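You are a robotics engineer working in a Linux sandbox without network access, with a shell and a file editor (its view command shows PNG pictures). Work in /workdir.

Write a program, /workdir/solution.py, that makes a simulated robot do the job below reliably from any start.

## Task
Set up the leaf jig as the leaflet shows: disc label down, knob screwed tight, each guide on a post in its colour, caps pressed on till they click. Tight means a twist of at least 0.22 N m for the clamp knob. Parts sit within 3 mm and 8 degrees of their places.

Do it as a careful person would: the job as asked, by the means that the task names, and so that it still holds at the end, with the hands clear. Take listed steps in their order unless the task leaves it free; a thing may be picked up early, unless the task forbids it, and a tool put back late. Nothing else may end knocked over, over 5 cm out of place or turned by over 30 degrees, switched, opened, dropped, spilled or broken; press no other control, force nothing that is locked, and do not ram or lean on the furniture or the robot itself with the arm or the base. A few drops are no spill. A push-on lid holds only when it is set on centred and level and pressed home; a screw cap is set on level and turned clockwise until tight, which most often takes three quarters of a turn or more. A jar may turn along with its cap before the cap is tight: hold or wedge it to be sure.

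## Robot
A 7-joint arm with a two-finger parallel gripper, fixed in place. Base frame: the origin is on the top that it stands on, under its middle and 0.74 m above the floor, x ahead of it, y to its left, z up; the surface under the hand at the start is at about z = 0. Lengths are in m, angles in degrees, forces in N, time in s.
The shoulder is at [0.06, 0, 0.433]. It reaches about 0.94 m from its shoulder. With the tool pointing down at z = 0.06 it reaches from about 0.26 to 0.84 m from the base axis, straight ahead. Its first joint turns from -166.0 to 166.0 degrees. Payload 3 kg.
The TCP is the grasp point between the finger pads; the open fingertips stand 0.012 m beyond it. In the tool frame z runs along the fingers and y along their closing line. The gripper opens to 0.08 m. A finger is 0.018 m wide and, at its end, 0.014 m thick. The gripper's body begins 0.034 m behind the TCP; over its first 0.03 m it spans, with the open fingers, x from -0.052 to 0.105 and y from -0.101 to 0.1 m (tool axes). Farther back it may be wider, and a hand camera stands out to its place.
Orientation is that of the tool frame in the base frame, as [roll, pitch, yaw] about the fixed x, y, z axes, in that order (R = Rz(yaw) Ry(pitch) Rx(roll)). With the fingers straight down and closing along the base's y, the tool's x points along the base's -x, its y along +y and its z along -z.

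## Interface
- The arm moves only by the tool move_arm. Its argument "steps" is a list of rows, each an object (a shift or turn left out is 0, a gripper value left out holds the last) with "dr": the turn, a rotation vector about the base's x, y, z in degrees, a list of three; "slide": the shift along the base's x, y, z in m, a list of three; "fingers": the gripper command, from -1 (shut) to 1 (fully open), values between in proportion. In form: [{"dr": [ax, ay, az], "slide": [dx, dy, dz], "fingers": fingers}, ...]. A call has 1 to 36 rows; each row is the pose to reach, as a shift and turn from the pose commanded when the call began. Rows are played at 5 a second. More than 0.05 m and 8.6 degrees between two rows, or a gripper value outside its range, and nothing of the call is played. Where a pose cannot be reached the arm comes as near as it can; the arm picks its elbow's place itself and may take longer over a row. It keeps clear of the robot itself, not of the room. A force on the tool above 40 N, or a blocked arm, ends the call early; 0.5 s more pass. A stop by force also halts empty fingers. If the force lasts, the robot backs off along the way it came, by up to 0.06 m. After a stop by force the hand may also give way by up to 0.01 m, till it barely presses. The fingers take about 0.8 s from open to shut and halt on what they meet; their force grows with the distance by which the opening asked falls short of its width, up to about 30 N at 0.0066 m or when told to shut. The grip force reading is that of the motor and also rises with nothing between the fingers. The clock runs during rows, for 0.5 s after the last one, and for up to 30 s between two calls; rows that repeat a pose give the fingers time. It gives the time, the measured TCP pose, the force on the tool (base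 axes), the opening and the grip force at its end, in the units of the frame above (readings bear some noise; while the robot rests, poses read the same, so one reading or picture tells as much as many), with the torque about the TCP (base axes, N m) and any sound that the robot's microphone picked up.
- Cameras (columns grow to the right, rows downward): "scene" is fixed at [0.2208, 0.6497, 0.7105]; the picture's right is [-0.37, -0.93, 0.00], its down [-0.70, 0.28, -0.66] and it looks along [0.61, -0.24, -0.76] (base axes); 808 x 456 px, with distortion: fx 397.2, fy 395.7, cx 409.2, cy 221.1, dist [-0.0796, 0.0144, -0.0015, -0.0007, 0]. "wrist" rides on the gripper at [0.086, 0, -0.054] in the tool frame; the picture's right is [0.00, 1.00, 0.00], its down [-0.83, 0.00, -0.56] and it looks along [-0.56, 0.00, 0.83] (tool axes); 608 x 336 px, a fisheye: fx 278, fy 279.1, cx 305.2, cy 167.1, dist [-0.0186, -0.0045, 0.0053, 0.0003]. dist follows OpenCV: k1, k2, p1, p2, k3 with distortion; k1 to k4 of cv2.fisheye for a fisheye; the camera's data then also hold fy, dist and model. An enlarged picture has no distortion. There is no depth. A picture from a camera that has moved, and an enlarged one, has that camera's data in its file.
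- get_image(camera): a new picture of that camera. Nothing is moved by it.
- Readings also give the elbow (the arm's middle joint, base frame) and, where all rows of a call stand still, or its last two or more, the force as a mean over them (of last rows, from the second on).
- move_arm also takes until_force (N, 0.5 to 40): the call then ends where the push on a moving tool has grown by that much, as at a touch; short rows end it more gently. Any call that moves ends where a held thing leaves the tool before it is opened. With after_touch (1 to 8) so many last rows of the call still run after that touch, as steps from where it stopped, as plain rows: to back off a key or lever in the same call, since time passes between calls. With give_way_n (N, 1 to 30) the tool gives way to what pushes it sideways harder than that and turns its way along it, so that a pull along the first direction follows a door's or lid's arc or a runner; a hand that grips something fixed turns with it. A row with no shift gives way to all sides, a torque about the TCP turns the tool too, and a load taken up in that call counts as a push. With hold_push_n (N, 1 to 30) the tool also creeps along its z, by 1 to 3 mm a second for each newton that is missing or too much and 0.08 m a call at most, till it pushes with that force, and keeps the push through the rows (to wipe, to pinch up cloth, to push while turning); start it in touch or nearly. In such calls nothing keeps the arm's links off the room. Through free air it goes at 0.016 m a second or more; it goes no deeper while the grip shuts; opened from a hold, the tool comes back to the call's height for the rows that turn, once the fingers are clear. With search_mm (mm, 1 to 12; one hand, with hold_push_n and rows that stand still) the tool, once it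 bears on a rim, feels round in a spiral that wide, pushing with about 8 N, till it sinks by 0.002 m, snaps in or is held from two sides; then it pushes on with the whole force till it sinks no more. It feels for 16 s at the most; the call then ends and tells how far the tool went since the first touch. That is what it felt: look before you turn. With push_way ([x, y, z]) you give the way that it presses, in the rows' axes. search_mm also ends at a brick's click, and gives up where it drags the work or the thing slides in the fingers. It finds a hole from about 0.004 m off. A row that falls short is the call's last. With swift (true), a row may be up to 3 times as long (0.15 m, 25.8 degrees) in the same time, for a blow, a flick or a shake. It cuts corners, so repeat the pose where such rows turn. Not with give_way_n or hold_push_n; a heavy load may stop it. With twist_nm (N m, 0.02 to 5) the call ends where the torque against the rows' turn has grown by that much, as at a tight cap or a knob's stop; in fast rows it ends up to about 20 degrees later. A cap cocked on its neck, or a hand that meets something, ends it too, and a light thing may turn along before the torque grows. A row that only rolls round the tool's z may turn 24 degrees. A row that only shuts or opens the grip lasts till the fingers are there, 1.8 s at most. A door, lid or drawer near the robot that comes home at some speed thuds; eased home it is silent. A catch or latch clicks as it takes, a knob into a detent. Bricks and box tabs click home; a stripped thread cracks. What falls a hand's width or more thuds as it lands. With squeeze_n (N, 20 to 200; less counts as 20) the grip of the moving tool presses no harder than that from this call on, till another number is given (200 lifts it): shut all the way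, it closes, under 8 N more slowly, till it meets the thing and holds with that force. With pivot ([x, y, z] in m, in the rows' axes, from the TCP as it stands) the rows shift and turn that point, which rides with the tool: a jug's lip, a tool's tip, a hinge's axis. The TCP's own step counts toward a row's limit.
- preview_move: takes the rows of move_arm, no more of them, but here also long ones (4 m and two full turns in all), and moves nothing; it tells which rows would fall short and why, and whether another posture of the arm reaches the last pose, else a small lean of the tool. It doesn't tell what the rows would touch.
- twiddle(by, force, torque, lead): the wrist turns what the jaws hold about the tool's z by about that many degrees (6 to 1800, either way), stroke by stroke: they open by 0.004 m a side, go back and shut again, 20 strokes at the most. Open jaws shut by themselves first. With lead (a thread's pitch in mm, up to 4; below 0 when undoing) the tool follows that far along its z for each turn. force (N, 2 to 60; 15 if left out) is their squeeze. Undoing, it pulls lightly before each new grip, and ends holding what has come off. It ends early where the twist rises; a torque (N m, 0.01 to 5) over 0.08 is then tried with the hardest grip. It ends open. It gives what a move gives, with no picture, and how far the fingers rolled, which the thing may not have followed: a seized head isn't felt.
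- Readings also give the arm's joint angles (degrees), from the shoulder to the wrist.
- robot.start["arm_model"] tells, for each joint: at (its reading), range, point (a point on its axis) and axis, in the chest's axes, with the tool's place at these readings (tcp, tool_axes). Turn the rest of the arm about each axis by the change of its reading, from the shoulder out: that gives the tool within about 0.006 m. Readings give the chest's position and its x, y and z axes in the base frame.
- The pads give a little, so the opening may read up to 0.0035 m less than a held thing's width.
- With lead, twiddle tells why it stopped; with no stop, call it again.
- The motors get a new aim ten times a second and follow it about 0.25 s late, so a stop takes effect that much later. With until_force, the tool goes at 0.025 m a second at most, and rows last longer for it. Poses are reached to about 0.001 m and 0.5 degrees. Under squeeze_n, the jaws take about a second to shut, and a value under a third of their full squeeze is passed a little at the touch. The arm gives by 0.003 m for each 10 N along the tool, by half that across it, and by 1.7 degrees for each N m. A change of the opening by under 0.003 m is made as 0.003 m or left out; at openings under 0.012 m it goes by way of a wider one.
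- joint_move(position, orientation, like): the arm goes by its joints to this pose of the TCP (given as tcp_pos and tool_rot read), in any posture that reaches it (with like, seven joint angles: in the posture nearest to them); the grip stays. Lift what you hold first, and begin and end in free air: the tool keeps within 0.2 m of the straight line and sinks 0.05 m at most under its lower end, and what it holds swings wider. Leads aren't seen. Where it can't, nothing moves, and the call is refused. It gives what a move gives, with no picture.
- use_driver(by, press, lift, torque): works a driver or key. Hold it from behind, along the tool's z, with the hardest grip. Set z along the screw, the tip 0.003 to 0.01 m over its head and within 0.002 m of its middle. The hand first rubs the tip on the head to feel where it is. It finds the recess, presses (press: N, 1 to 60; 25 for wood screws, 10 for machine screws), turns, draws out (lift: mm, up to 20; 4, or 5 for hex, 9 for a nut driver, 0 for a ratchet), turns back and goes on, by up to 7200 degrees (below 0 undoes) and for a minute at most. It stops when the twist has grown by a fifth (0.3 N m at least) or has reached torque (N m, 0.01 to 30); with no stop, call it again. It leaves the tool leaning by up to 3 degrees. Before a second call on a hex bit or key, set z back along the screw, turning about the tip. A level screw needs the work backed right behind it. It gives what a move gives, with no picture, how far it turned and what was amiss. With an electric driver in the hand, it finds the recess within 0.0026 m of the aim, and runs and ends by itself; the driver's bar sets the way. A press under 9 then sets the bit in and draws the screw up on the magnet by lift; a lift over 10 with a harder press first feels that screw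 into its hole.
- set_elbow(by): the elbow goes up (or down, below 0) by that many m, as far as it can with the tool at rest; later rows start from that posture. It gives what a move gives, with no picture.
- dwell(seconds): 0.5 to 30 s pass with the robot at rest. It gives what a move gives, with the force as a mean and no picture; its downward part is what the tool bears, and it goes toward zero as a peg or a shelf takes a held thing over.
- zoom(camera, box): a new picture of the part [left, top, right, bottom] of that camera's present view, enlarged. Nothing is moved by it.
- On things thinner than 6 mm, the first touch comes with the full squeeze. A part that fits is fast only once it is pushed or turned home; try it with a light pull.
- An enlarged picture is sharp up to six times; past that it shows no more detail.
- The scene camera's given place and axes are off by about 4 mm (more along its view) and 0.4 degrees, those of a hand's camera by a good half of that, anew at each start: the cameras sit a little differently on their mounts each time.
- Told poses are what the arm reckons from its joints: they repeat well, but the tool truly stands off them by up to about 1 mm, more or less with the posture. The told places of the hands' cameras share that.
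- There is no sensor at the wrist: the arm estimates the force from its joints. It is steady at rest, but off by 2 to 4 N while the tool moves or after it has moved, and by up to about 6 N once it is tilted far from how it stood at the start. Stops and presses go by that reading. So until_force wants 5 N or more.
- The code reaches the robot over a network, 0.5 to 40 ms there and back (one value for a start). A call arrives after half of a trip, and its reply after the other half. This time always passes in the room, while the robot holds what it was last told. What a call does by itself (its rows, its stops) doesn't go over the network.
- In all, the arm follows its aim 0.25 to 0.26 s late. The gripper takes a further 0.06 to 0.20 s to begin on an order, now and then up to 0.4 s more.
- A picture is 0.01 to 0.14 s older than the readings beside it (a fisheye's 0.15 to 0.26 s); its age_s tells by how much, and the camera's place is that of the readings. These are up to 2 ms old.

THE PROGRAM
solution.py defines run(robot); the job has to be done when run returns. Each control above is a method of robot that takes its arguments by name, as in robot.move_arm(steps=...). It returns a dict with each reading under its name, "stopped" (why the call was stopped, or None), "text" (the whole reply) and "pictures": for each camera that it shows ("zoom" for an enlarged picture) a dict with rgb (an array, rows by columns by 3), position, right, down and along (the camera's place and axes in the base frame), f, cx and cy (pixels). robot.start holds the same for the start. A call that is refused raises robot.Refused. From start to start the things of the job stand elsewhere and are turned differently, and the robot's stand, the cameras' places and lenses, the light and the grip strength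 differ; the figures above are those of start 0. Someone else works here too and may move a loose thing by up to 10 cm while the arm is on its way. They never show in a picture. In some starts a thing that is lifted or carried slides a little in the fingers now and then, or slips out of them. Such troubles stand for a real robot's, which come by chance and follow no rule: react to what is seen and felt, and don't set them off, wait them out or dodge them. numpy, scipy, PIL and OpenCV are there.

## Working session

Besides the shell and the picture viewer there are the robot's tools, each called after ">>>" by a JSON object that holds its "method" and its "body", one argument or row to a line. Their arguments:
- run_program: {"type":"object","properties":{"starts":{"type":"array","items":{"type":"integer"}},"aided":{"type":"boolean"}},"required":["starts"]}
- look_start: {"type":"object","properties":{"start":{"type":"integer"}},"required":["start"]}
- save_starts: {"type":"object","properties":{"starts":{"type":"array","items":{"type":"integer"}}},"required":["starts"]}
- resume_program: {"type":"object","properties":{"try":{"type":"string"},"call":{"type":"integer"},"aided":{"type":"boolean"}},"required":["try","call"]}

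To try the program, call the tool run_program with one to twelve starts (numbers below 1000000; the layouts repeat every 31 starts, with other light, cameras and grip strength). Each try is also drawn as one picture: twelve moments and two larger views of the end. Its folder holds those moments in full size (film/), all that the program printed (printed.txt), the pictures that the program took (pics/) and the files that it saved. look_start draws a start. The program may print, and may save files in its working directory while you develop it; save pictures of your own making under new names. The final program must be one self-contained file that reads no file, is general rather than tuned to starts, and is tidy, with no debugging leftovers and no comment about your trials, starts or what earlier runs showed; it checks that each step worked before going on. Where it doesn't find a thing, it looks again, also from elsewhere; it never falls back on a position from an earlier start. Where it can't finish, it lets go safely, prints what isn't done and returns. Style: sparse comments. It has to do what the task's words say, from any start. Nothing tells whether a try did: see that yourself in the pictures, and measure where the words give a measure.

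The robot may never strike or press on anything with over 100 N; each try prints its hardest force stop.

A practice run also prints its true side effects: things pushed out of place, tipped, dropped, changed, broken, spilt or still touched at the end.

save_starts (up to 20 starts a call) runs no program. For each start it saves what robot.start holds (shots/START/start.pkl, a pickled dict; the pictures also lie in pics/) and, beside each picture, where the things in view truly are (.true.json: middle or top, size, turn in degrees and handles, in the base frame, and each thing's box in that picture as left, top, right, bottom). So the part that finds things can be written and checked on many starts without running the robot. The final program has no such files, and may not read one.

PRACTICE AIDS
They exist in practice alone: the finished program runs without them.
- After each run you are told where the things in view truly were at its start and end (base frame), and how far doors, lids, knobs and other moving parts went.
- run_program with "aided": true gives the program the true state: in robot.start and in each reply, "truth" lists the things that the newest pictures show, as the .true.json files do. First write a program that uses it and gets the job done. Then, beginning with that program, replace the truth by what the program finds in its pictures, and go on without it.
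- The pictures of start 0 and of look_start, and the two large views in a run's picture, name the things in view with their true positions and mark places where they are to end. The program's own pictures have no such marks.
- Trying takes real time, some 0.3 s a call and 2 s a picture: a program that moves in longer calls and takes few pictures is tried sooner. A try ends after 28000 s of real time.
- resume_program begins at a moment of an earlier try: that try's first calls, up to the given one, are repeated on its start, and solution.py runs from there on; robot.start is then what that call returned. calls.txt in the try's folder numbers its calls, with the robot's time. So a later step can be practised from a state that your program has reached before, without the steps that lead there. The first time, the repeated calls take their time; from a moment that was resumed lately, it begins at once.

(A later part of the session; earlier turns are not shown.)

View /tmp/m0.png

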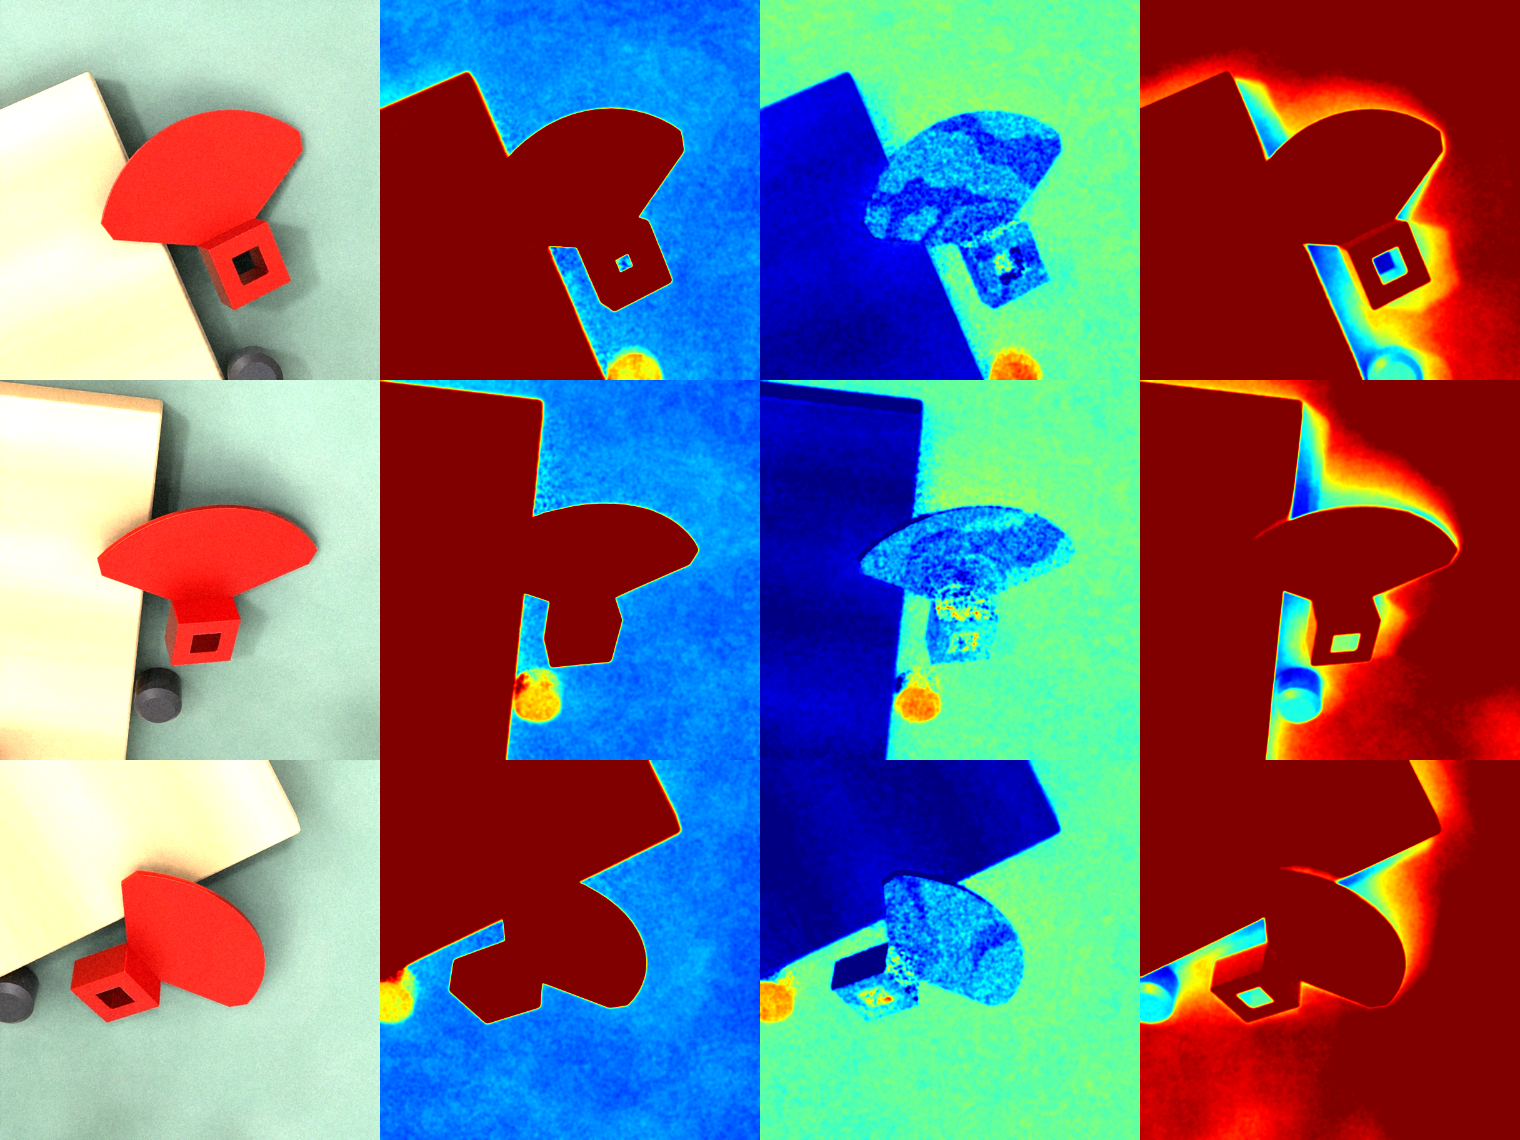

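```bash
cd /workdir && wc -l src/* && cat src/10_base.py src/15_shapes.py src/20_chain.py
```

```text
  100 src/10_base.py
  167 src/15_shapes.py
  118 src/20_chain.py
  400 src/30_sight.py
  102 src/40_arm.py
  258 src/50_room.py
   92 src/60_grasp.py
  397 src/70_job.py
 1634 total
"""Sets up the leaf jig: the disc, the clamp knob, four arc guides and four post caps.

Things are found by fitting their shapes to pictures of the wrist camera. A part that lies badly for its seat is
first stood upright on a free patch of the table.
"""
from collections import namedtuple
from dataclasses import dataclass
from functools import cached_property, lru_cache
from itertools import combinations, product

import cv2
import numpy as np
from scipy import ndimage
from scipy.spatial import ConvexHull
from scipy.spatial.transform import Rotation

MM = 1e-3
X, Y, Z = np.eye(3)


class Trouble(Exception):
    """A step went wrong in a way that another look and another try may mend."""


def vec(*values):
    return np.array(values, float)


def norm(v):
    return np.linalg.norm(v, axis=-1)


def dot(a, b):
    return (a * b).sum(-1)


def unit(v):
    return np.asarray(v, float) / np.maximum(norm(v), 1e-12)[..., None]


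def flat(v):
    return v * vec(1, 1, 0)


def turn(axis, degrees):
    return Rotation.from_rotvec(unit(axis) * np.asarray(degrees)[..., None], degrees=True).as_matrix()


def heading(v):
    return np.degrees(np.arctan2(v[1], v[0]))


def towards(degrees):
    return turn(Z, degrees) @ X


def angle(a, b):
    return np.degrees(np.arccos(np.clip(dot(unit(a), unit(b)), -1, 1)))


def tool_down(yaw, lean=0.0):
    """Fingers down with the camera's side towards yaw; a positive lean swings the hand that way over the fingers."""
    return turn(Z, yaw) @ turn(X, 180) @ turn(Y, -np.asarray(lean))


def grid(xs, ys, zs):
    return np.array(list(product(xs, ys, zs))) * MM


class Pose(namedtuple("Pose", "p R")):
    def __matmul__(self, other):
        if isinstance(other, Pose):
            return Pose(self.p + self.R @ other.p, self.R @ other.R)
        return self.p + other @ self.R.T

    @property
    def inverse(self):
        return Pose(-self.R.T @ self.p, self.R.T)

    def shifted(self, by):
        return Pose(self.p + by, self.R)

    def turned(self, R, about):
        return Pose(about + R @ (self.p - about), R @ self.R)

    def nudged(self, x, about, axes=np.eye(3)):
        """Shifted by x[:3] mm and turned by x[3:6] degrees, both along the given axes."""
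        spin = Rotation.from_rotvec(axes @ x[3:6], degrees=True).as_matrix()
        return self.turned(spin, about).shifted(axes @ x[:3] * MM)

    def turn_to(self, other):
        return Rotation.from_matrix(other.R @ self.R.T).as_rotvec(degrees=True)


def standing(p, yaw=0.0):
    return Pose(p, turn(Z, yaw))


def tool_pose(reply):
    return Pose(vec(*reply["tcp_pos"]), Rotation.from_euler("xyz", reply["tool_rot"], degrees=True).as_matrix())


# ---------------------------------------------------------------- shapes

class Solid:
    """A convex body of one paint."""

    def __init__(self, paint, *points):
        points = np.vstack(points)
        hull = ConvexHull(points)
        faces = hull.equations
        edges = np.array([(corners[k - 1], corners[k - 2], i, j)
                          for i, (corners, beside) in enumerate(zip(hull.simplices, hull.neighbors))
                          for k, j in enumerate(beside) if j > i and faces[i, :3] @ faces[j, :3] < 0.99999])
        self.paint, self.points = paint, points[hull.vertices]
        self.ends, self.sides = points[edges[:, :2]], faces[edges[:, 2:]]
        self.faces = np.unique(faces.round(7), axis=0)
        self.middle = self.points.mean(0)
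        self.radius = norm(self.points - self.middle).max()

    def entry(self, eye, rays):
        """The multiple of each ray at which it enters the solid, infinite for a miss."""
        ranges = np.full(len(rays), np.inf)
        near = norm(np.cross(self.middle - eye, rays)) < self.radius * norm(rays)
        rate = rays[near] @ self.faces[:, :3].T
        t = -(self.faces @ np.append(eye, 1)) / np.where(np.abs(rate) < 1e-12, 1e-12, rate)
        enter, leave = np.where(rate < 0, t, -np.inf).max(1), np.where(rate >= 0, t, np.inf).min(1)
        ranges[near] = np.where((0 < enter) & (enter < leave), enter, np.inf)
        return ranges

    def contour(self, eye, spacing):
        """Points on the outline as seen from eye, with the directions along it and out of it."""
        facing = self.sides @ np.append(eye, 1) > 0
        rim = facing[:, 0] != facing[:, 1]
        a, b = self.ends[rim, 0], self.ends[rim, 1]
        run = np.cumsum(norm(b - a))
        marks = np.arange(spacing / 2, run[-1], spacing)
        k = np.searchsorted(run, marks)
        along = unit(b - a)[k]
        points = b[k] - along * (run[k] - marks)[:, None]
        outward = unit(np.cross(along, points - eye))
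        return points, along, outward * np.sign(dot(outward, points - self.middle))[:, None]


def corners(shape):
    return np.vstack([solid.points for solid in shape])


def first_hit(scene, eye, rays):
    """For a list of (shape, pose): how far each ray gets, and which of all their solids it meets (-1: none)."""
    ranges = np.array([solid.entry(pose.inverse @ eye, rays @ pose.R) for shape, pose in scene for solid in shape])
    nearest = ranges.min(0)
    return nearest, np.where(np.isfinite(nearest), ranges.argmin(0), -1)


def ring(radius, z, sides=32):
    return radius * MM * towards(np.arange(sides) * 360 / sides) + z * MM * Z


def lathe(paint, *profile, sides=32):
    return Solid(paint, *[ring(radius, z, sides) for radius, z in profile])


def square(half, *zs):
    return grid([-half, half], [-half, half], zs)


POST_RADIUS, BOARD, TALL = 77.15 * MM, 12 * MM, 0.27
DISC_LEVEL, GUIDE_LEVEL, CAP_LEVEL = 36.6 * MM, 37.3 * MM, 51.2 * MM
POSTS = {0: "red", 90: "blue", 180: "red", 270: "blue"}


def jig_shape():
    """The jig's x runs along the diagonal with the red posts."""
    plate = np.vstack([square(75, 2, 11.3), square(74.3, 12)]) @ turn(Z, 45)
    solids = [Solid("white", plate), lathe("plain", (21, 12), (21, 34)), lathe("black", (21, 34), (21, 36)),
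              lathe("plain", (7.3, 36), (7.3, 38.5), (3, 43.3), sides=12), lathe("plain", (3, 43), (3, 51.5), sides=8)]
    for bearing, colour in POSTS.items():
        foot = POST_RADIUS * towards(bearing)
        solids += [Solid(colour, square(8.85, 12, 37.25) + foot), Solid("plain", square(4.45, 37.25, 50) + foot),
                   Solid("plain", square(2.3, 50, 58.7) + foot)]
    return solids


def guide_shape(colour, tip):
    """The origin is under the middle of the block, and x points along the leaf."""
    radius = ((tip - 31.5) ** 2 + 37.5 ** 2) / (2 * (tip - 31.5))
    span = np.degrees(np.arcsin(37.5 / radius))
    arc = (radius * towards(np.linspace(-span, span, 15)) + (tip - radius) * X) * MM
    leaf = np.vstack([arc, grid([10.9], [-10.9, 10.9], [0]), grid([25], [-36, 36], [0])])
    return [Solid(colour, square(10.9, 0, 12.8)), Solid(colour, leaf, leaf + 1.6 * MM * Z)]


@lru_cache(64)
def hand_shape(millimetres):
    solids = [Solid("plain", grid([-22, 22], [-101, 101], [-34, -100]))]
    for side in (1, -1):
        def block(xs, ys, zs):
            return grid(xs, side * (millimetres / 2 + vec(*ys)), zs)
        solids += [Solid("black", block([-8.8, 8.8], [0, 8.3], [-5.8, 8.5]), block([-5, 5], [0, 8.3], [12])),
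                   Solid("black", block([8, 8.8], [8, 9.6], [-5.8, 8.5])),
                   Solid("plain", block([-8.7, 8.7], [8.3, 14.5], [-5.8, 8.5]), block([-5, 5], [8.3, 14.5], [12])),
                   Solid("plain", block([-8.7, 8.7], [8.5, 15], [-5.8]), block([-11, 11], [14, 28], [-24, -34]))]
    return solids


JIG = jig_shape()
BARE_DISC = [lathe("beige", (60, -0.6), (60, 0.6), sides=72)]
LABEL = [lathe("white", (60, -0.6), (60, 0.6), sides=72), lathe("blue", (57.5, 0.6), (57.5, 0.65), sides=72),
         lathe("white", (55.3, 0.65), (55.3, 0.7), sides=72)]
RACK = [Solid("plain", grid([-11, 11], [-52, 52], [12, 32]))]
IN_RACK = Pose(71 * MM * Z, turn(Y, 90))
LEAFLET = [Solid("white", grid([-96.5, 96.5], [-210, 210], [0]), grid([0], [-210, 210], [265]))]

# The middle of what the pads take, the line on which they close, and the width.
Grip = namedtuple("Grip", "middle across width")


@dataclass(eq=False)
class Kind:
    """Area is that of its usual outline in square mm, depths are how far in mm the grasp point may stand off the middle
    of a grip, and entry is how far above its seat it first meets the jig."""
    name: str
    shape: list
    paints: list
    area: float
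    is_round: bool
    grips: list
    depths: tuple
    entry: float


@dataclass(eq=False)
class Seat:
    name: str
    kind: Kind
    pose: Pose


def round_grips(height, width):
    return [Grip(height * MM * Z, towards(bearing), width * MM) for bearing in range(0, 360, 10)]


def guide_kind(colour, tip):
    grips = [Grip(6.5 * MM * Z, across, 21.8 * MM) for across in (Y, -Y, X, -X)]
    return Kind(f"{colour} guide", guide_shape(colour, tip), [colour], 2000, False, grips, (7.8, 8.6, 6), 21.5 * MM)


GUIDES = {"red": guide_kind("red", 51.6), "blue": guide_kind("blue", 44.9)}
CAP = Kind("cap", [lathe("black", (8.5, 0), (9, 0.5), (9, 12), (6.5, 14.5))], ["black"], 300, True,
           round_grips(7.25, 18) + [Grip(7.25 * MM * Z, way * Z, 14.5 * MM) for way in (1, -1)], (7, 8.2, 5.5), 8 * MM)
KNOB = Kind("knob", [lathe("brass", (17, 0), (17, 3)), lathe("brass", (10.5, 3), (10.5, 19.6)),
                     lathe("black", (17.95, 19.6), (17.95, 33), sides=8)], ["black", "brass"], 1150, True,
            round_grips(26.3, 35), (2.5, 5, 7.5), 14.5 * MM)
DISC = Kind("disc", BARE_DISC, [], 11300, True, [], (), 15 * MM)
LOOSE_KINDS = [KNOB, *GUIDES.values(), CAP]


def post_seat(kind, bearing, level):
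    return Seat(f"{kind.name} on {POSTS[bearing]} post {bearing // 180 + 1}", kind,
                standing(POST_RADIUS * towards(bearing) + level * Z, bearing + 180))


DISC_SEAT = Seat("disc label down on the hub", DISC, standing(DISC_LEVEL * Z))
KNOB_SEAT = Seat("knob screwed tight", KNOB, standing(GUIDE_LEVEL * Z))
GUIDE_SEATS = [post_seat(GUIDES[colour], bearing, GUIDE_LEVEL) for bearing, colour in POSTS.items()]
CAP_SEATS = [post_seat(CAP, bearing, CAP_LEVEL) for bearing in POSTS]


# ---------------------------------------------------------------- the robot's own body

def box_distance(points, low, high):
    return norm(np.maximum(0, np.maximum(low - points, points - high)))


HAND_POINTS = np.vstack([
    grid([-20, 0, 20], np.linspace(-94, 94, 11), [-34]),
    grid([-20, 20], [-101, 101], [-41, -70, -100]),
    grid([0], [107], [-85, -120]),
    grid([-52], [-16, 16], [-45, -82]),
    grid([-44, 44], [-25, 25], [-108, -150]),
    grid([10, 55], [-92], [-112, -140]),
    grid([94], [-14, 14], [-48]), grid([108], [-14, 14], [-68]), grid([74], [-14, 14], [-62]),
])
STAND = vec(-0.21, -0.135, 0.0), vec(0.152, 0.222, 0.1)
MAST = vec(-0.17, 0.17, 0.0)
BALL = np.vstack([ring(1000, 0, 8), ring(707, -707, 6), -Z])


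def finger_points(width):
    one = np.vstack([grid([-5, 0, 5], [0, 3.5, 7, 10.5, 14], [12]), grid([-9, 9], [0, 3.5, 7, 10.5, 14.5], [8.5]),
                     grid([-9, 9], [0, 5, 10, 14.5], [1, -6]), grid([-10, 0, 10], [20], [-14]),
                     grid([-11, 0, 11], [27], [-23])]) + width / 2 * Y
    return np.vstack([one, one * vec(1, -1, 1)])


def carry(p, R, points):
    """Tool points as they stand at each of many tool poses."""
    return p[:, None] + points @ R.transpose(0, 2, 1)


class Chain:
    """Kinematics of the arm, for many postures at once. Joint angles are in degrees."""

    def __init__(self, start):
        model = start["arm_model"]
        chest = Pose(vec(*start["chest position"]), np.array(start["chest axes"]).T)
        self.at = np.array(model["at"])
        self.low, self.high = np.array(model["range"]).T
        self.points = chest @ np.array(model["point"])
        self.axes = unit(np.array(model["axis"]) @ chest.R.T)
        self.tool = chest @ Pose(vec(*model["tcp"]), Rotation.from_matrix(np.array(model["tool_axes"]).T).as_matrix())
        self.shoulder = self.points[0]

    def forward(self, q):
        q = np.atleast_2d(q)
        R, t = np.tile(np.eye(3), (len(q), 1, 1)), np.zeros((len(q), 3))
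        points, axes = np.empty((2, len(q), 7, 3))
        for j in range(7):
            axes[:, j], points[:, j] = R @ self.axes[j], R @ self.points[j] + t
            S = Rotation.from_rotvec(axes[:, j] * (q[:, j] - self.at[j])[:, None], degrees=True).as_matrix()
            R, t = S @ R, np.einsum("nij,nj->ni", S, t - points[:, j]) + points[:, j]
        return R @ self.tool.p + t, R @ self.tool.R, points, axes

    def descend(self, q, p, R, rounds, settle=0.0):
        """Damped Newton steps to the tool poses p, R. Gives the postures and whether each got there."""
        q = q.copy()
        for k in range(rounds + 1):
            at, axes_now, points, axes = self.forward(q)
            error = np.hstack([p - at, 0.2 * Rotation.from_matrix(R @ axes_now.transpose(0, 2, 1)).as_rotvec()])
            if k == rounds:
                return q, norm(error) < 0.5 * MM
            J = np.concatenate([np.cross(axes, at[:, None] - points), 0.2 * axes], axis=2)
            J[(q <= self.low + 1) | (q >= self.high - 1)] *= 0.1
            damping = 1e-5 + 0.05 * norm(error) ** 2
            inverse = J @ np.linalg.inv(J.transpose(0, 2, 1) @ J + damping[:, None, None] * np.eye(6))
            drift = -self.awkwardness(q)[1] * settle * (k < rounds - 6)
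            step = np.einsum("nij,nj->ni", inverse, error - np.einsum("nij,ni->nj", J, drift)) + drift
            step = np.degrees(step)
            q = np.clip(q + step / np.maximum(1, np.abs(step).max(1) / 25)[:, None], self.low + 1, self.high - 1)

    def awkwardness(self, q):
        """A cost for a swung elbow, a twisted forearm and joints near their stops, and its gradient."""
        weights = vec(0, 0, 1, 0, 0.25, 0, 0)
        over = np.radians(np.maximum(0, q - self.high + 25) + np.minimum(0, q - self.low - 25))
        a = np.radians(q)
        return (weights * a ** 2 + 6 * over ** 2).sum(-1), 2 * weights * a + 12 * over

    def spheres(self, q):
        """Centres and radii of balls that cover the forearm and the wrist."""
        p, R, points, axes = self.forward(q)
        elbow, wrist, head, side = points[:, 3], points[:, 5], p - 0.21 * R[:, :, 2], axes[:, 5]
        back = -axes[:, 4] * np.sign(self.axes[4] @ (self.points[5] - self.points[3]))
        centres = [elbow, wrist + 0.3 * back, wrist + 0.2 * back + 0.03 * side, wrist + 0.1 * back + 0.07 * side,
                   wrist + 0.07 * side, wrist, head, head + 0.06 * R[:, :, 2]]
        return np.stack(centres, 1), vec(0.09, 0.07, 0.06, 0.045, 0.06, 0.055, 0.055, 0.046)

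    def clearance(self, q):
        """The least gap from the arm to the table, and from arm and hand to the robot's stand, column and mast."""
        p, R, points, _ = self.forward(q)
        centres, radii = self.spheres(q)
        body = np.concatenate([centres, carry(p, R, HAND_POINTS)], axis=1)
        reach = np.concatenate([radii, np.zeros(len(HAND_POINTS))])
        column = box_distance(body, flat(self.shoulder), self.shoulder) - 0.075
        gaps = np.minimum.reduce([column, box_distance(body, *STAND), norm(flat(body - MAST)) - 0.06]) - reach
        return np.minimum(gaps.min(1), (centres[:, :, 2] - radii).min(1) - 0.03)

    def solve(self, poses):
        """The best posture for each tool pose and its cost, which is infinite where there is none."""
        p, R = np.array([t.p for t in poses]), np.array([t.R for t in poses])
        away = p - 0.2 * R[:, :, 2] - self.shoulder
        bearing = np.degrees(np.arctan2(away[:, 1], away[:, 0]))
        starts = [(0, 0, 35), (-25, 70, 50), (25, -70, 50), (0, 140, 50), (0, -140, 50)]
        q = np.array([[b + swing_by, 35, -swing_by, 110, twist, bend, 0] for swing_by, twist, bend in starts
                      for b in bearing])
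        p, R = np.tile(p, (len(starts), 1)), np.tile(R, (len(starts), 1, 1))
        _, now, _, axes = self.forward(q)
        roll = np.arctan2((np.cross(now[:, :, 0], R[:, :, 0]) * axes[:, 6]).sum(1), (now[:, :, 0] * R[:, :, 0]).sum(1))
        middle = (self.low[6] + self.high[6]) / 2
        q[:, 6] = (np.degrees(roll) - middle + 180) % 360 - 180 + middle
        q, reached = self.descend(np.clip(q, self.low + 5, self.high - 5), p, R, 36, 0.1)
        gap = self.clearance(q)
        cost = self.awkwardness(q)[0] + np.maximum(0, 1 - gap / 0.04) ** 2 + np.maximum(0, 50 - q[:, 3]) ** 2 / 400
        cost = np.where(reached & (gap > 0.006), cost, np.inf).reshape(len(starts), -1)
        return q.reshape(len(starts), -1, 7)[cost.argmin(0), np.arange(len(poses))], cost.min(0)
```

```bash
cd /workdir && cat src/30_sight.py
```

```text
# ---------------------------------------------------------------- pictures

class Eye:
    """What all pictures of the wrist camera share: its place on the hand and its colour cast."""

    def __init__(self, start):
        picture = start["pictures"]["wrist"]
        axes = Rotation.from_matrix(np.column_stack([picture[k] for k in ("right", "down", "along")])).as_matrix()
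        self.mount = tool_pose(start).inverse @ Pose(vec(*picture["position"]), axes)
        self.cast = vec(0, 0)

    def balance(self, views):
        """Takes the colour cast from the green table top."""
        hues = np.vstack([chroma(view.smooth).reshape(-1, 2) for view in views])
        green = (hues[:, 0] < -0.09) & (norm(hues - TABLE_HUE) < 0.2)
        if green.any():
            self.cast = np.median(hues[green], axis=0) - TABLE_HUE


TABLE_HUE = vec(-0.18, -0.16)


def chroma(rgb):
    return np.log((rgb[..., ::2] + 4) / (rgb[..., 1:2] + 4))


def disk(radius):
    size = 2 * max(0, round(radius)) + 1
    return cv2.getStructuringElement(cv2.MORPH_ELLIPSE, (size, size))


def morph(mask, operation, radius):
    return cv2.morphologyEx(mask.astype(np.uint8), operation, disk(radius)) > 0


class View:
    """One picture, with the pose of the hand that took it and what that hand hid."""

    def __init__(self, picture, eye, hand, carried):
        self.rgb, self.eye, self.hand, self.carried = np.asarray(picture["rgb"]), eye, hand, carried
        self.size = np.array(self.rgb.shape[1::-1])
        self.focal = vec(picture["f"], picture.get("fy", picture["f"]))
        self.middle = vec(picture["cx"], picture["cy"])
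        self.bend = np.append(1, picture["dist"])[::-1] if picture.get("model") == "fisheye" else None

    @property
    def camera(self):
        return self.hand @ self.eye.mount

    @property
    def smooth(self):
        return cv2.GaussianBlur(self.rgb.astype(np.float32), (0, 0), np.clip(self.focal[0] / 700, 0.7, 2))

    def radius(self, theta):
        return np.tan(theta) if self.bend is None else theta * np.polyval(self.bend, theta ** 2)

    def project(self, local):
        aside = np.maximum(norm(local[..., :2]), 1e-9)
        theta = np.minimum(np.arctan2(aside, local[..., 2]), 1.5)
        return self.middle + self.focal * local[..., :2] * (self.radius(theta) / aside)[..., None]

    def pixels(self, points):
        return self.project(self.camera.inverse @ points)

    def rays(self, pixels):
        offset, thetas = (pixels - self.middle) / self.focal, np.linspace(0, 1.45, 3000)
        theta = np.interp(norm(offset), self.radius(thetas), thetas)[..., None]
        return np.concatenate([unit(offset) * np.sin(theta), np.cos(theta)], axis=-1) @ self.camera.R.T

    def scale(self, point):
        """Pixels to a metre at that point."""
        return self.focal[0] / norm(point - self.camera.p)

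    def inside(self, pixels, margin=0):
        return ((pixels >= margin) & (pixels <= self.size - 1 - margin)).all(-1)

    def sample(self, image, points, outside=0):
        pixels = self.pixels(points)
        u, v = np.moveaxis(np.clip(pixels.round().astype(int), 0, self.size - 1), -1, 0)
        return np.where(self.inside(pixels), image[v, u], outside)

    def silhouette(self, scene, grow=4):
        columns, rows = -(-self.size // 3)
        pixels = np.dstack(np.meshgrid(np.arange(columns), np.arange(rows))).reshape(-1, 2) * 3.0 + 1
        hit = first_hit(scene, self.camera.p, self.rays(pixels))[1].reshape(rows, columns) >= 0
        return morph(hit.repeat(3, 0).repeat(3, 1)[:self.size[1], :self.size[0]], cv2.MORPH_DILATE, grow)

    @cached_property
    def open(self):
        """The pixels that show the room."""
        shown = ~self.silhouette(self.carried, self.focal[0] / 45)
        if self.bend is not None:
            shown &= norm(np.dstack(np.meshgrid(*map(np.arange, self.size))) - self.middle) < self.size[0] / 2 - 6
        return shown

    @cached_property
    def masks(self):
        rgb = self.smooth
        u, v = np.moveaxis(chroma(rgb) - self.eye.cast.astype(np.float32), -1, 0)
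        green = (u < -0.095) & (u > -0.45) & (np.abs(v + 0.16) < 0.2)
        wood = (u > 0.14) & (u < 0.5) & (v < -0.22) & (v > -0.7) & (v < -0.8 * u)
        lit = np.where(wood, rgb[..., 1] / 1.25, rgb[..., 1])[(green | wood) & self.open]
        light = rgb.max(-1) / (np.median(lit) if len(lit) else 80)
        neutral = np.hypot(u - 0.04, v + 0.07) < 0.16
        masks = {"green": green & (light > 0.3), "wood": wood & (light > 0.62), "white": neutral & (light > 0.9),
                 "red": (u > 0.6) & (u + v > 0.45), "blue": (v - u > 0.7) & (v > 0.25), "bluish": v - u > 0.1,
                 "brass": (v < -0.75) & (u > 0.1) & (u + v < -0.3),
                 "black": (light < 0.66) & (np.hypot(u - 0.06, v + 0.1) < 0.3) & ~(green & (light > 0.3))}
        return {paint: mask & self.open for paint, mask in masks.items()}

    @cached_property
    def floor(self):
        """Per pixel the height of the bare table or board that it shows, infinite where it shows anything else."""
        seam = self.focal[0] / 200
        bare = morph(self.masks["green"] | self.masks["wood"], cv2.MORPH_CLOSE, seam)
        _, labels, stats, _ = cv2.connectedComponentsWithStats(morph(bare, cv2.MORPH_OPEN, seam).astype(np.uint8))
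        bare &= (labels > 0) & (stats[labels, cv2.CC_STAT_AREA] > 1500)
        table = morph(self.masks["green"], cv2.MORPH_OPEN, seam)
        return np.where(bare, np.where(table, 0, BOARD), np.inf).astype(np.float32)

    def blobs(self, kind, fixed):
        """Where blobs of a kind's paints lie that the fixed things don't explain, and how much each looks the part."""
        mask = np.any([self.masks[paint] for paint in kind.paints], axis=0)
        alike_fixed = [([solid for solid in shape if solid.paint in kind.paints], pose) for shape, pose in fixed]
        mask = morph(morph(mask, cv2.MORPH_OPEN, 1), cv2.MORPH_CLOSE, 1) & ~self.silhouette(alike_fixed, 3)
        ground = np.isfinite(self.floor) | self.silhouette(fixed, 0)
        count, labels, stats, middles = cv2.connectedComponentsWithStats(mask.astype(np.uint8))
        for k in np.flatnonzero(stats[1:, cv2.CC_STAT_AREA] > 20) + 1:
            ray = self.rays(middles[k])
            if ray[2] > -0.45:
                continue
            place = self.camera.p + ray * (0.017 - self.camera.p[2]) / ray[2]
            area = stats[k, cv2.CC_STAT_AREA] / (self.scale(place) * MM) ** 2
            around = morph(labels == k, cv2.MORPH_DILATE, 6) & ~morph(labels == k, cv2.MORPH_DILATE, 3)
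            likeness = np.exp(-2 * np.log(area / kind.area) ** 2) * ground[around].mean() ** 1.5
            if likeness > 0.04:
                yield place, likeness * -ray[2]


# ---------------------------------------------------------------- fitting shapes to pictures

TINTS = {
    "red": lambda r, g, b: 2 * (r - g) / (r + g + b + 20),
    "blue": lambda r, g, b: 2 * (b - r) / (r + g + b + 20),
    "brass": lambda r, g, b: 2 * (r - b) / (r + g + b + 20),
    "beige": lambda r, g, b: 6 * (r - b) / (r + g + b + 20),
    "black": lambda r, g, b: -np.log(np.maximum(np.maximum(r, g), b) + 8),
    "white": lambda r, g, b: np.log(np.minimum(np.minimum(r, g), b) + 8),
}
Sighting = namedtuple("Sighting", "view camera shape pose others")
Fit = namedtuple("Fit", "pose score")


def visible_outline(shape, pose, others, eye):
    """The parts of a shape's outline that stand against another paint and that nothing hides."""
    spacing = max(solid.radius for solid in shape) / 25
    pieces = [(*solid.contour(pose.inverse @ eye, spacing), k) for k, solid in enumerate(shape) if solid.paint in TINTS]
    points, along, outward = (np.vstack([piece[k] for piece in pieces]) for k in range(3))
    owner = np.concatenate([np.full(len(piece[0]), piece[3]) for piece in pieces])
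    scene = [(shape, pose), *others]
    paints = np.array([solid.paint for solids, _ in scene for solid in solids] + ["none"])
    rays = pose @ (points + vec(-0.2, 0.4, 1)[:, None, None] * MM * outward) - eye
    ranges, met = (a.reshape(3, -1) for a in first_hit(scene, eye, rays.reshape(-1, 3)))
    clear = (paints[met[1:]] != paints[owner]) & ((1 - ranges[1:]) * norm(rays[1:]) < 3 * MM)
    keep = (met[0] == owner) & clear.all(0)
    return points[keep], along[keep], outward[keep], paints[owner[keep]]


class Edges:
    """The edges of a picture that lie within reach (mm) of a shape's outline."""

    def __init__(self, sighting, reach):
        view, camera, shape, pose, others = sighting
        points, along, outward, paints = visible_outline(shape, pose, others, camera.p)
        local = camera.inverse @ pose
        at = view.project(local @ points)
        along, outward = (view.project(local @ (points + 0.1 * MM * way)) - at for way in (along, outward))
        normal = unit(along[:, ::-1] * vec(1, -1))
        scale = 10 * dot(outward, normal)
        normal, scale = normal * np.sign(scale)[:, None], np.abs(scale)
        keep = view.inside(at, 5)
        self.points, self.normal, self.scale, paints, at, along = (
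            a[keep] for a in (points, normal, scale, paints, at, unit(along)))
        self.found, self.sharp = at, np.zeros(len(at), bool)
        if len(at):
            self.search(view.rgb.astype(np.float32), along, paints, np.maximum(0.7, reach * self.scale / 14))

    def search(self, rgb, along, paints, step):
        offsets = np.arange(-19, 20)
        spots = self.found[:, None] + (self.normal * step[:, None])[:, None] * offsets[:, None]
        profile = np.mean([cv2.remap(rgb, (spots + side * along[:, None]).astype(np.float32), None, cv2.INTER_LINEAR,
                                     borderMode=cv2.BORDER_REPLICATE) for side in (-2, -1, 0, 1, 2)], axis=0)
        tint = np.empty(profile.shape[:2])
        for paint in set(paints):
            tint[paints == paint] = TINTS[paint](*np.moveaxis(profile[paints == paint], -1, 0))
        drop, offsets = tint[:, :-6] - tint[:, 6:], offsets[3:-3]
        best = (drop * (1 - 0.6 * (offsets / 16) ** 2)).argmax(1)
        self.sharp = drop[np.arange(len(best)), best] > 0.11
        slope = norm(profile[:, 2:-4] - profile[:, 4:-2])
        peak = np.where(np.abs(offsets - offsets[best, None]) <= 3, slope, 0).argmax(1)
        weight = np.where(np.abs(offsets - offsets[peak, None]) <= 2, slope, 0) ** 2 + 1e-12
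        self.found = self.found + self.normal * (step * (weight @ offsets) / weight.sum(1))[:, None]

    def misses(self, sighting):
        at = sighting.view.project((sighting.camera.inverse @ sighting.pose) @ self.points)
        return dot(at - self.found, self.normal) / self.scale


def refine(sightings, slack, reaches):
    """Finds the x, of about the size of slack, that lays the outlines of sightings(x) on the pictures' edges.

    Also gives for each sighting the share of its outline that then lies on an edge.
    """
    x, slack = np.zeros(len(slack)), vec(*slack)
    for reach in reaches:
        edges = [Edges(sighting, reach) for sighting in sightings(x)]

        def misses(x):
            return np.concatenate([e.misses(sighting) for e, sighting in zip(edges, sightings(x))])

        miss = misses(x)
        J = np.column_stack([(misses(x + 0.01 * way) - miss) / 0.01 for way in np.eye(len(x))])
        trust = np.concatenate([e.sharp * 25 / max(len(e.sharp), 60) for e in edges])
        step, spread = np.zeros(len(x)), max(0.15, reach / 6)
        for width in (4, 2, 1, 1, 1):
            weighted = J.T * trust / ((width * spread) ** 2 + (miss + J @ step) ** 2)
            step = np.linalg.solve(weighted @ J + np.diag(slack ** -2), -weighted @ miss - x / slack ** 2)
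        x = x + step
    agree = [e.sharp & (np.abs(e.misses(sighting)) < np.maximum(0.4, 1.2 / e.scale))
             for e, sighting in zip(edges, sightings(x))]
    return x, vec(*[a.sum() / max(len(a), 12) for a in agree])


def fit(shape, pose, views, slack, reaches, others=(), axes=np.eye(3)):
    """Refines a pose that may be off by slack: three shifts in mm and three turns in degrees along axes."""
    middle, cameras = pose @ corners(shape).mean(0), [view.camera for view in views]
    sway = [0.5] * (3 * len(views)) if len(views) > 1 else []

    def sightings(x):
        moved, offsets = pose.nudged(x, middle, axes), x[6:].reshape(-1, 3) if sway else [0]
        return [Sighting(view, camera.shifted(offset * MM), shape, moved, [*others, *view.carried])
                for view, camera, offset in zip(views, cameras, offsets)]

    x, scores = refine(sightings, [*slack, *sway], reaches)
    return Fit(pose.nudged(x, middle, axes), scores.mean())


def blob_planes(view, paints, near):
    """The normals of planes through the camera that touch the blob of these paints nearest to a point."""
    scale = view.scale(near)
    mask = np.any([view.masks[paint] for paint in paints], axis=0)
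    mask = morph(morph(mask, cv2.MORPH_CLOSE, 0.7 * MM * scale), cv2.MORPH_OPEN, 1.5 * MM * scale)
    contours = cv2.findContours(mask.astype(np.uint8), cv2.RETR_EXTERNAL, cv2.CHAIN_APPROX_NONE)[0]
    depths = [(cv2.pointPolygonTest(c, view.pixels(near).tolist(), True), k) for k, c in enumerate(contours)
              if cv2.contourArea(c) > (10 * MM * scale) ** 2]
    if not depths or max(depths)[0] < -0.025 * scale:
        return None
    rays = view.rays(contours[max(depths)[1]][:, 0].astype(float))
    axis = unit(rays.mean(0))
    ways = turn(axis, np.arange(0, 360, 15)) @ unit(np.cross(axis, view.camera.R[:, 0]))
    return unit(ways - ((rays / (rays @ axis)[:, None]) @ ways.T).max(0)[:, None] * axis)


ALL_TURNS = Rotation.random(5000, random_state=1).as_matrix().astype(np.float32)


def guesses(kind, views, near):
    """Poses in which the part's hull would touch the rims of its blobs in two views."""
    points, seen = corners(kind.shape), []
    for view in views:
        normals = blob_planes(view, kind.paints, near)
        if normals is not None:
            reach = np.column_stack([(n @ ALL_TURNS @ points.T).max(1) for n in normals])
            seen.append((normals, normals @ view.camera.p - reach))
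    found = []
    for a, b in combinations(seen, 2):
        normals, wanted = np.vstack([a[0], b[0]]), np.hstack([a[1], b[1]])
        places = wanted @ np.linalg.pinv(normals).T
        miss = np.abs(places @ normals.T - wanted).mean(1)
        for _ in range(4):
            k = miss.argmin()
            found.append((miss[k], Pose(places[k], Rotation.from_matrix(ALL_TURNS[k]).as_matrix())))
            miss[alike(kind, ALL_TURNS, ALL_TURNS[k], 40)] = np.inf
    poses = []
    for miss, pose in sorted(found, key=lambda item: item[0]):
        if miss < 3 * MM and not any(alike(kind, pose.R, p.R, 20) and norm(pose.p - p.p) < 6 * MM for p in poses):
            poses.append(pose)
    return poses[:6]


def alike(kind, A, B, degrees):
    return (angle(A[..., 2], B[:, 2]) < degrees) & (kind.is_round | (angle(A[..., 0], B[:, 0]) < degrees))


def recognise(kind, views, near, others):
    """The pose near a point in which a part of this kind best explains the views."""
    fits = [fit(kind.shape, pose, views, [10] * 3 + [25] * 3, (6, 4, 2.5, 1.5, 1, 0.7), others)
            for pose in guesses(kind, views, near)]
    fits = [f for f in fits if -6 * MM < (f.pose @ corners(kind.shape))[:, 2].min() < 0.055]
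    return max(fits, key=lambda f: f.score, default=Fit(None, 0.0))


def scan(view, probes, yaws, step=4 * MM):
    """The standing pose in which probes (paint, weight, points) best match one picture."""
    pad = int(max(norm(flat(points)).max() for _, _, points in probes) / step) + 2
    count = round(0.9 / step) + 2 * pad
    low = flat(view.camera.p) - flat(vec(1, 1, 1)) * step * count / 2
    cells = low + step * np.dstack([*np.indices((count, count)), np.zeros((count, count))])

    @lru_cache(None)
    def layer(paint, z):
        mask = cv2.dilate(view.masks[paint].astype(np.float32), disk(paint == "bluish"))
        return cv2.GaussianBlur(view.sample(mask, cells + z * Z).astype(np.float32), (0, 0), 0.7)

    best = Fit(None, -np.inf)
    for yaw in yaws:
        total = np.zeros((count - 2 * pad,) * 2, np.float32)
        for paint, weight, points in probes:
            for x, y, z in points @ turn(Z, yaw).T:
                i, j = pad + round(x / step), pad + round(y / step)
                total += weight / len(points) * layer(paint, round(z, 3))[i:i + len(total), j:j + len(total)]
        if total.max() > best.score:
            i, j = np.unravel_index(total.argmax(), total.shape)
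            best = Fit(standing(cells[i + pad, j + pad], yaw), total.max())
    return best


JIG_PROBES = [("red", 0.25, grid([-77, 77], [0], [28, 34])), ("blue", 0.25, grid([0], [-77, 77], [28, 34])),
              ("white", 0.5, np.vstack([grid([-68, 68], [-25, 0, 25], [12]) @ turn(Z, a) for a in (45, -45)])),
              ("white", -0.5, np.vstack([grid([-86, 86], [-50, 0, 50], [12]) @ turn(Z, a) for a in (45, -45)]))]


def label_ring(radius, sides):
    points = IN_RACK @ ring(radius, 0, sides)
    return points[points[:, 2] > 40 * MM]


DISC_PROBES = [("bluish", 0.35, label_ring(56.4, 16)), ("white", 0.4, label_ring(49, 12)),
               ("wood", 0.25, grid([6, 25], [-40, 0, 40], [22])), ("bluish", -0.35, label_ring(47, 12)),
               ("white", -0.15, label_ring(68, 12))]
LEAFLET_PROBES = [("white", 0.5, np.vstack([grid([92], np.linspace(-195, 195, 14), [12]),
                                            grid([75], [-195, 195], [60]), grid([53], [-195, 195], [120])])),
                  ("green", 0.25, grid([112], np.linspace(-195, 195, 14), [0])),
                  ("white", -0.25, grid([112], np.linspace(-195, 195, 14), [0])),
                  ("green", 0.25, grid([90], [-226, 226], [0])), ("white", -0.25, grid([90], [-226, 226], [0]))]


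# ---------------------------------------------------------------- free space

class Relief:
    """For each cell of a map, the height up to which something may stand there."""

    LEVELS = vec(0, 4, 8, 12, 16, 20, 25, 31, 38, 46, 55, 65, 78, 92, 110, 130, 155, 180, 210, 240) * MM

    def __init__(self, middle, half, step):
        count = round(2 * half / step) + 1
        self.low, self.step = flat(middle - half), step
        self.cells = self.low + step * np.dstack([*np.indices((count, count)), np.zeros((count, count))])
        self.height = np.full((count, count), TALL, np.float32)
        self.grown = {}

    def carve(self, view):
        """What a sight line to the bare floor passes through is free."""
        height, near = self.height.copy(), self.distance(view.camera.p) < 2 * view.camera.p[2]
        for z in self.LEVELS[self.LEVELS < view.camera.p[2]]:
            todo = near & (height > z + 1e-6)
            free = view.sample(view.floor, self.cells[todo] + z * Z, np.inf) <= z + 1e-6
            height[todo] = np.where(free, z, height[todo])
        self.set(height)

    def distance(self, point):
        return norm(self.cells - flat(point))

    def set(self, height):
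        self.height, self.grown = height.astype(np.float32), {}

    def surface(self, scene):
        """The height of a scene's upper side in each cell, NaN where it has none."""
        top, eye = np.full(self.height.shape, np.nan), flat(scene[0][1].p) + 20 * Z
        near = self.distance(eye) < max(norm(flat(pose @ corners(shape) - eye)).max() for shape, pose in scene)
        ranges = first_hit(scene, eye, self.cells[near] - eye)[0]
        top[near] = np.where(np.isfinite(ranges), eye[2] * (1 - ranges), np.nan)
        return top

    def stamp(self, scene):
        top = self.surface(scene)
        self.set(np.where(np.isnan(top), self.height, top))

    def holds(self, points):
        index = (points - self.low)[..., :2] / self.step
        return ((index >= 0) & (index <= len(self.height) - 1)).all(-1)

    def gap(self, points, margin):
        """How high each point is above all that stands within margin of it."""
        if margin not in self.grown:
            self.grown[margin] = cv2.dilate(self.height, disk(margin / self.step))
        index = np.clip(np.rint((points - self.low)[..., :2] / self.step).astype(int), 0, len(self.height) - 1)
        return points[..., 2] - self.grown[margin][index[..., 0], index[..., 1]]
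```

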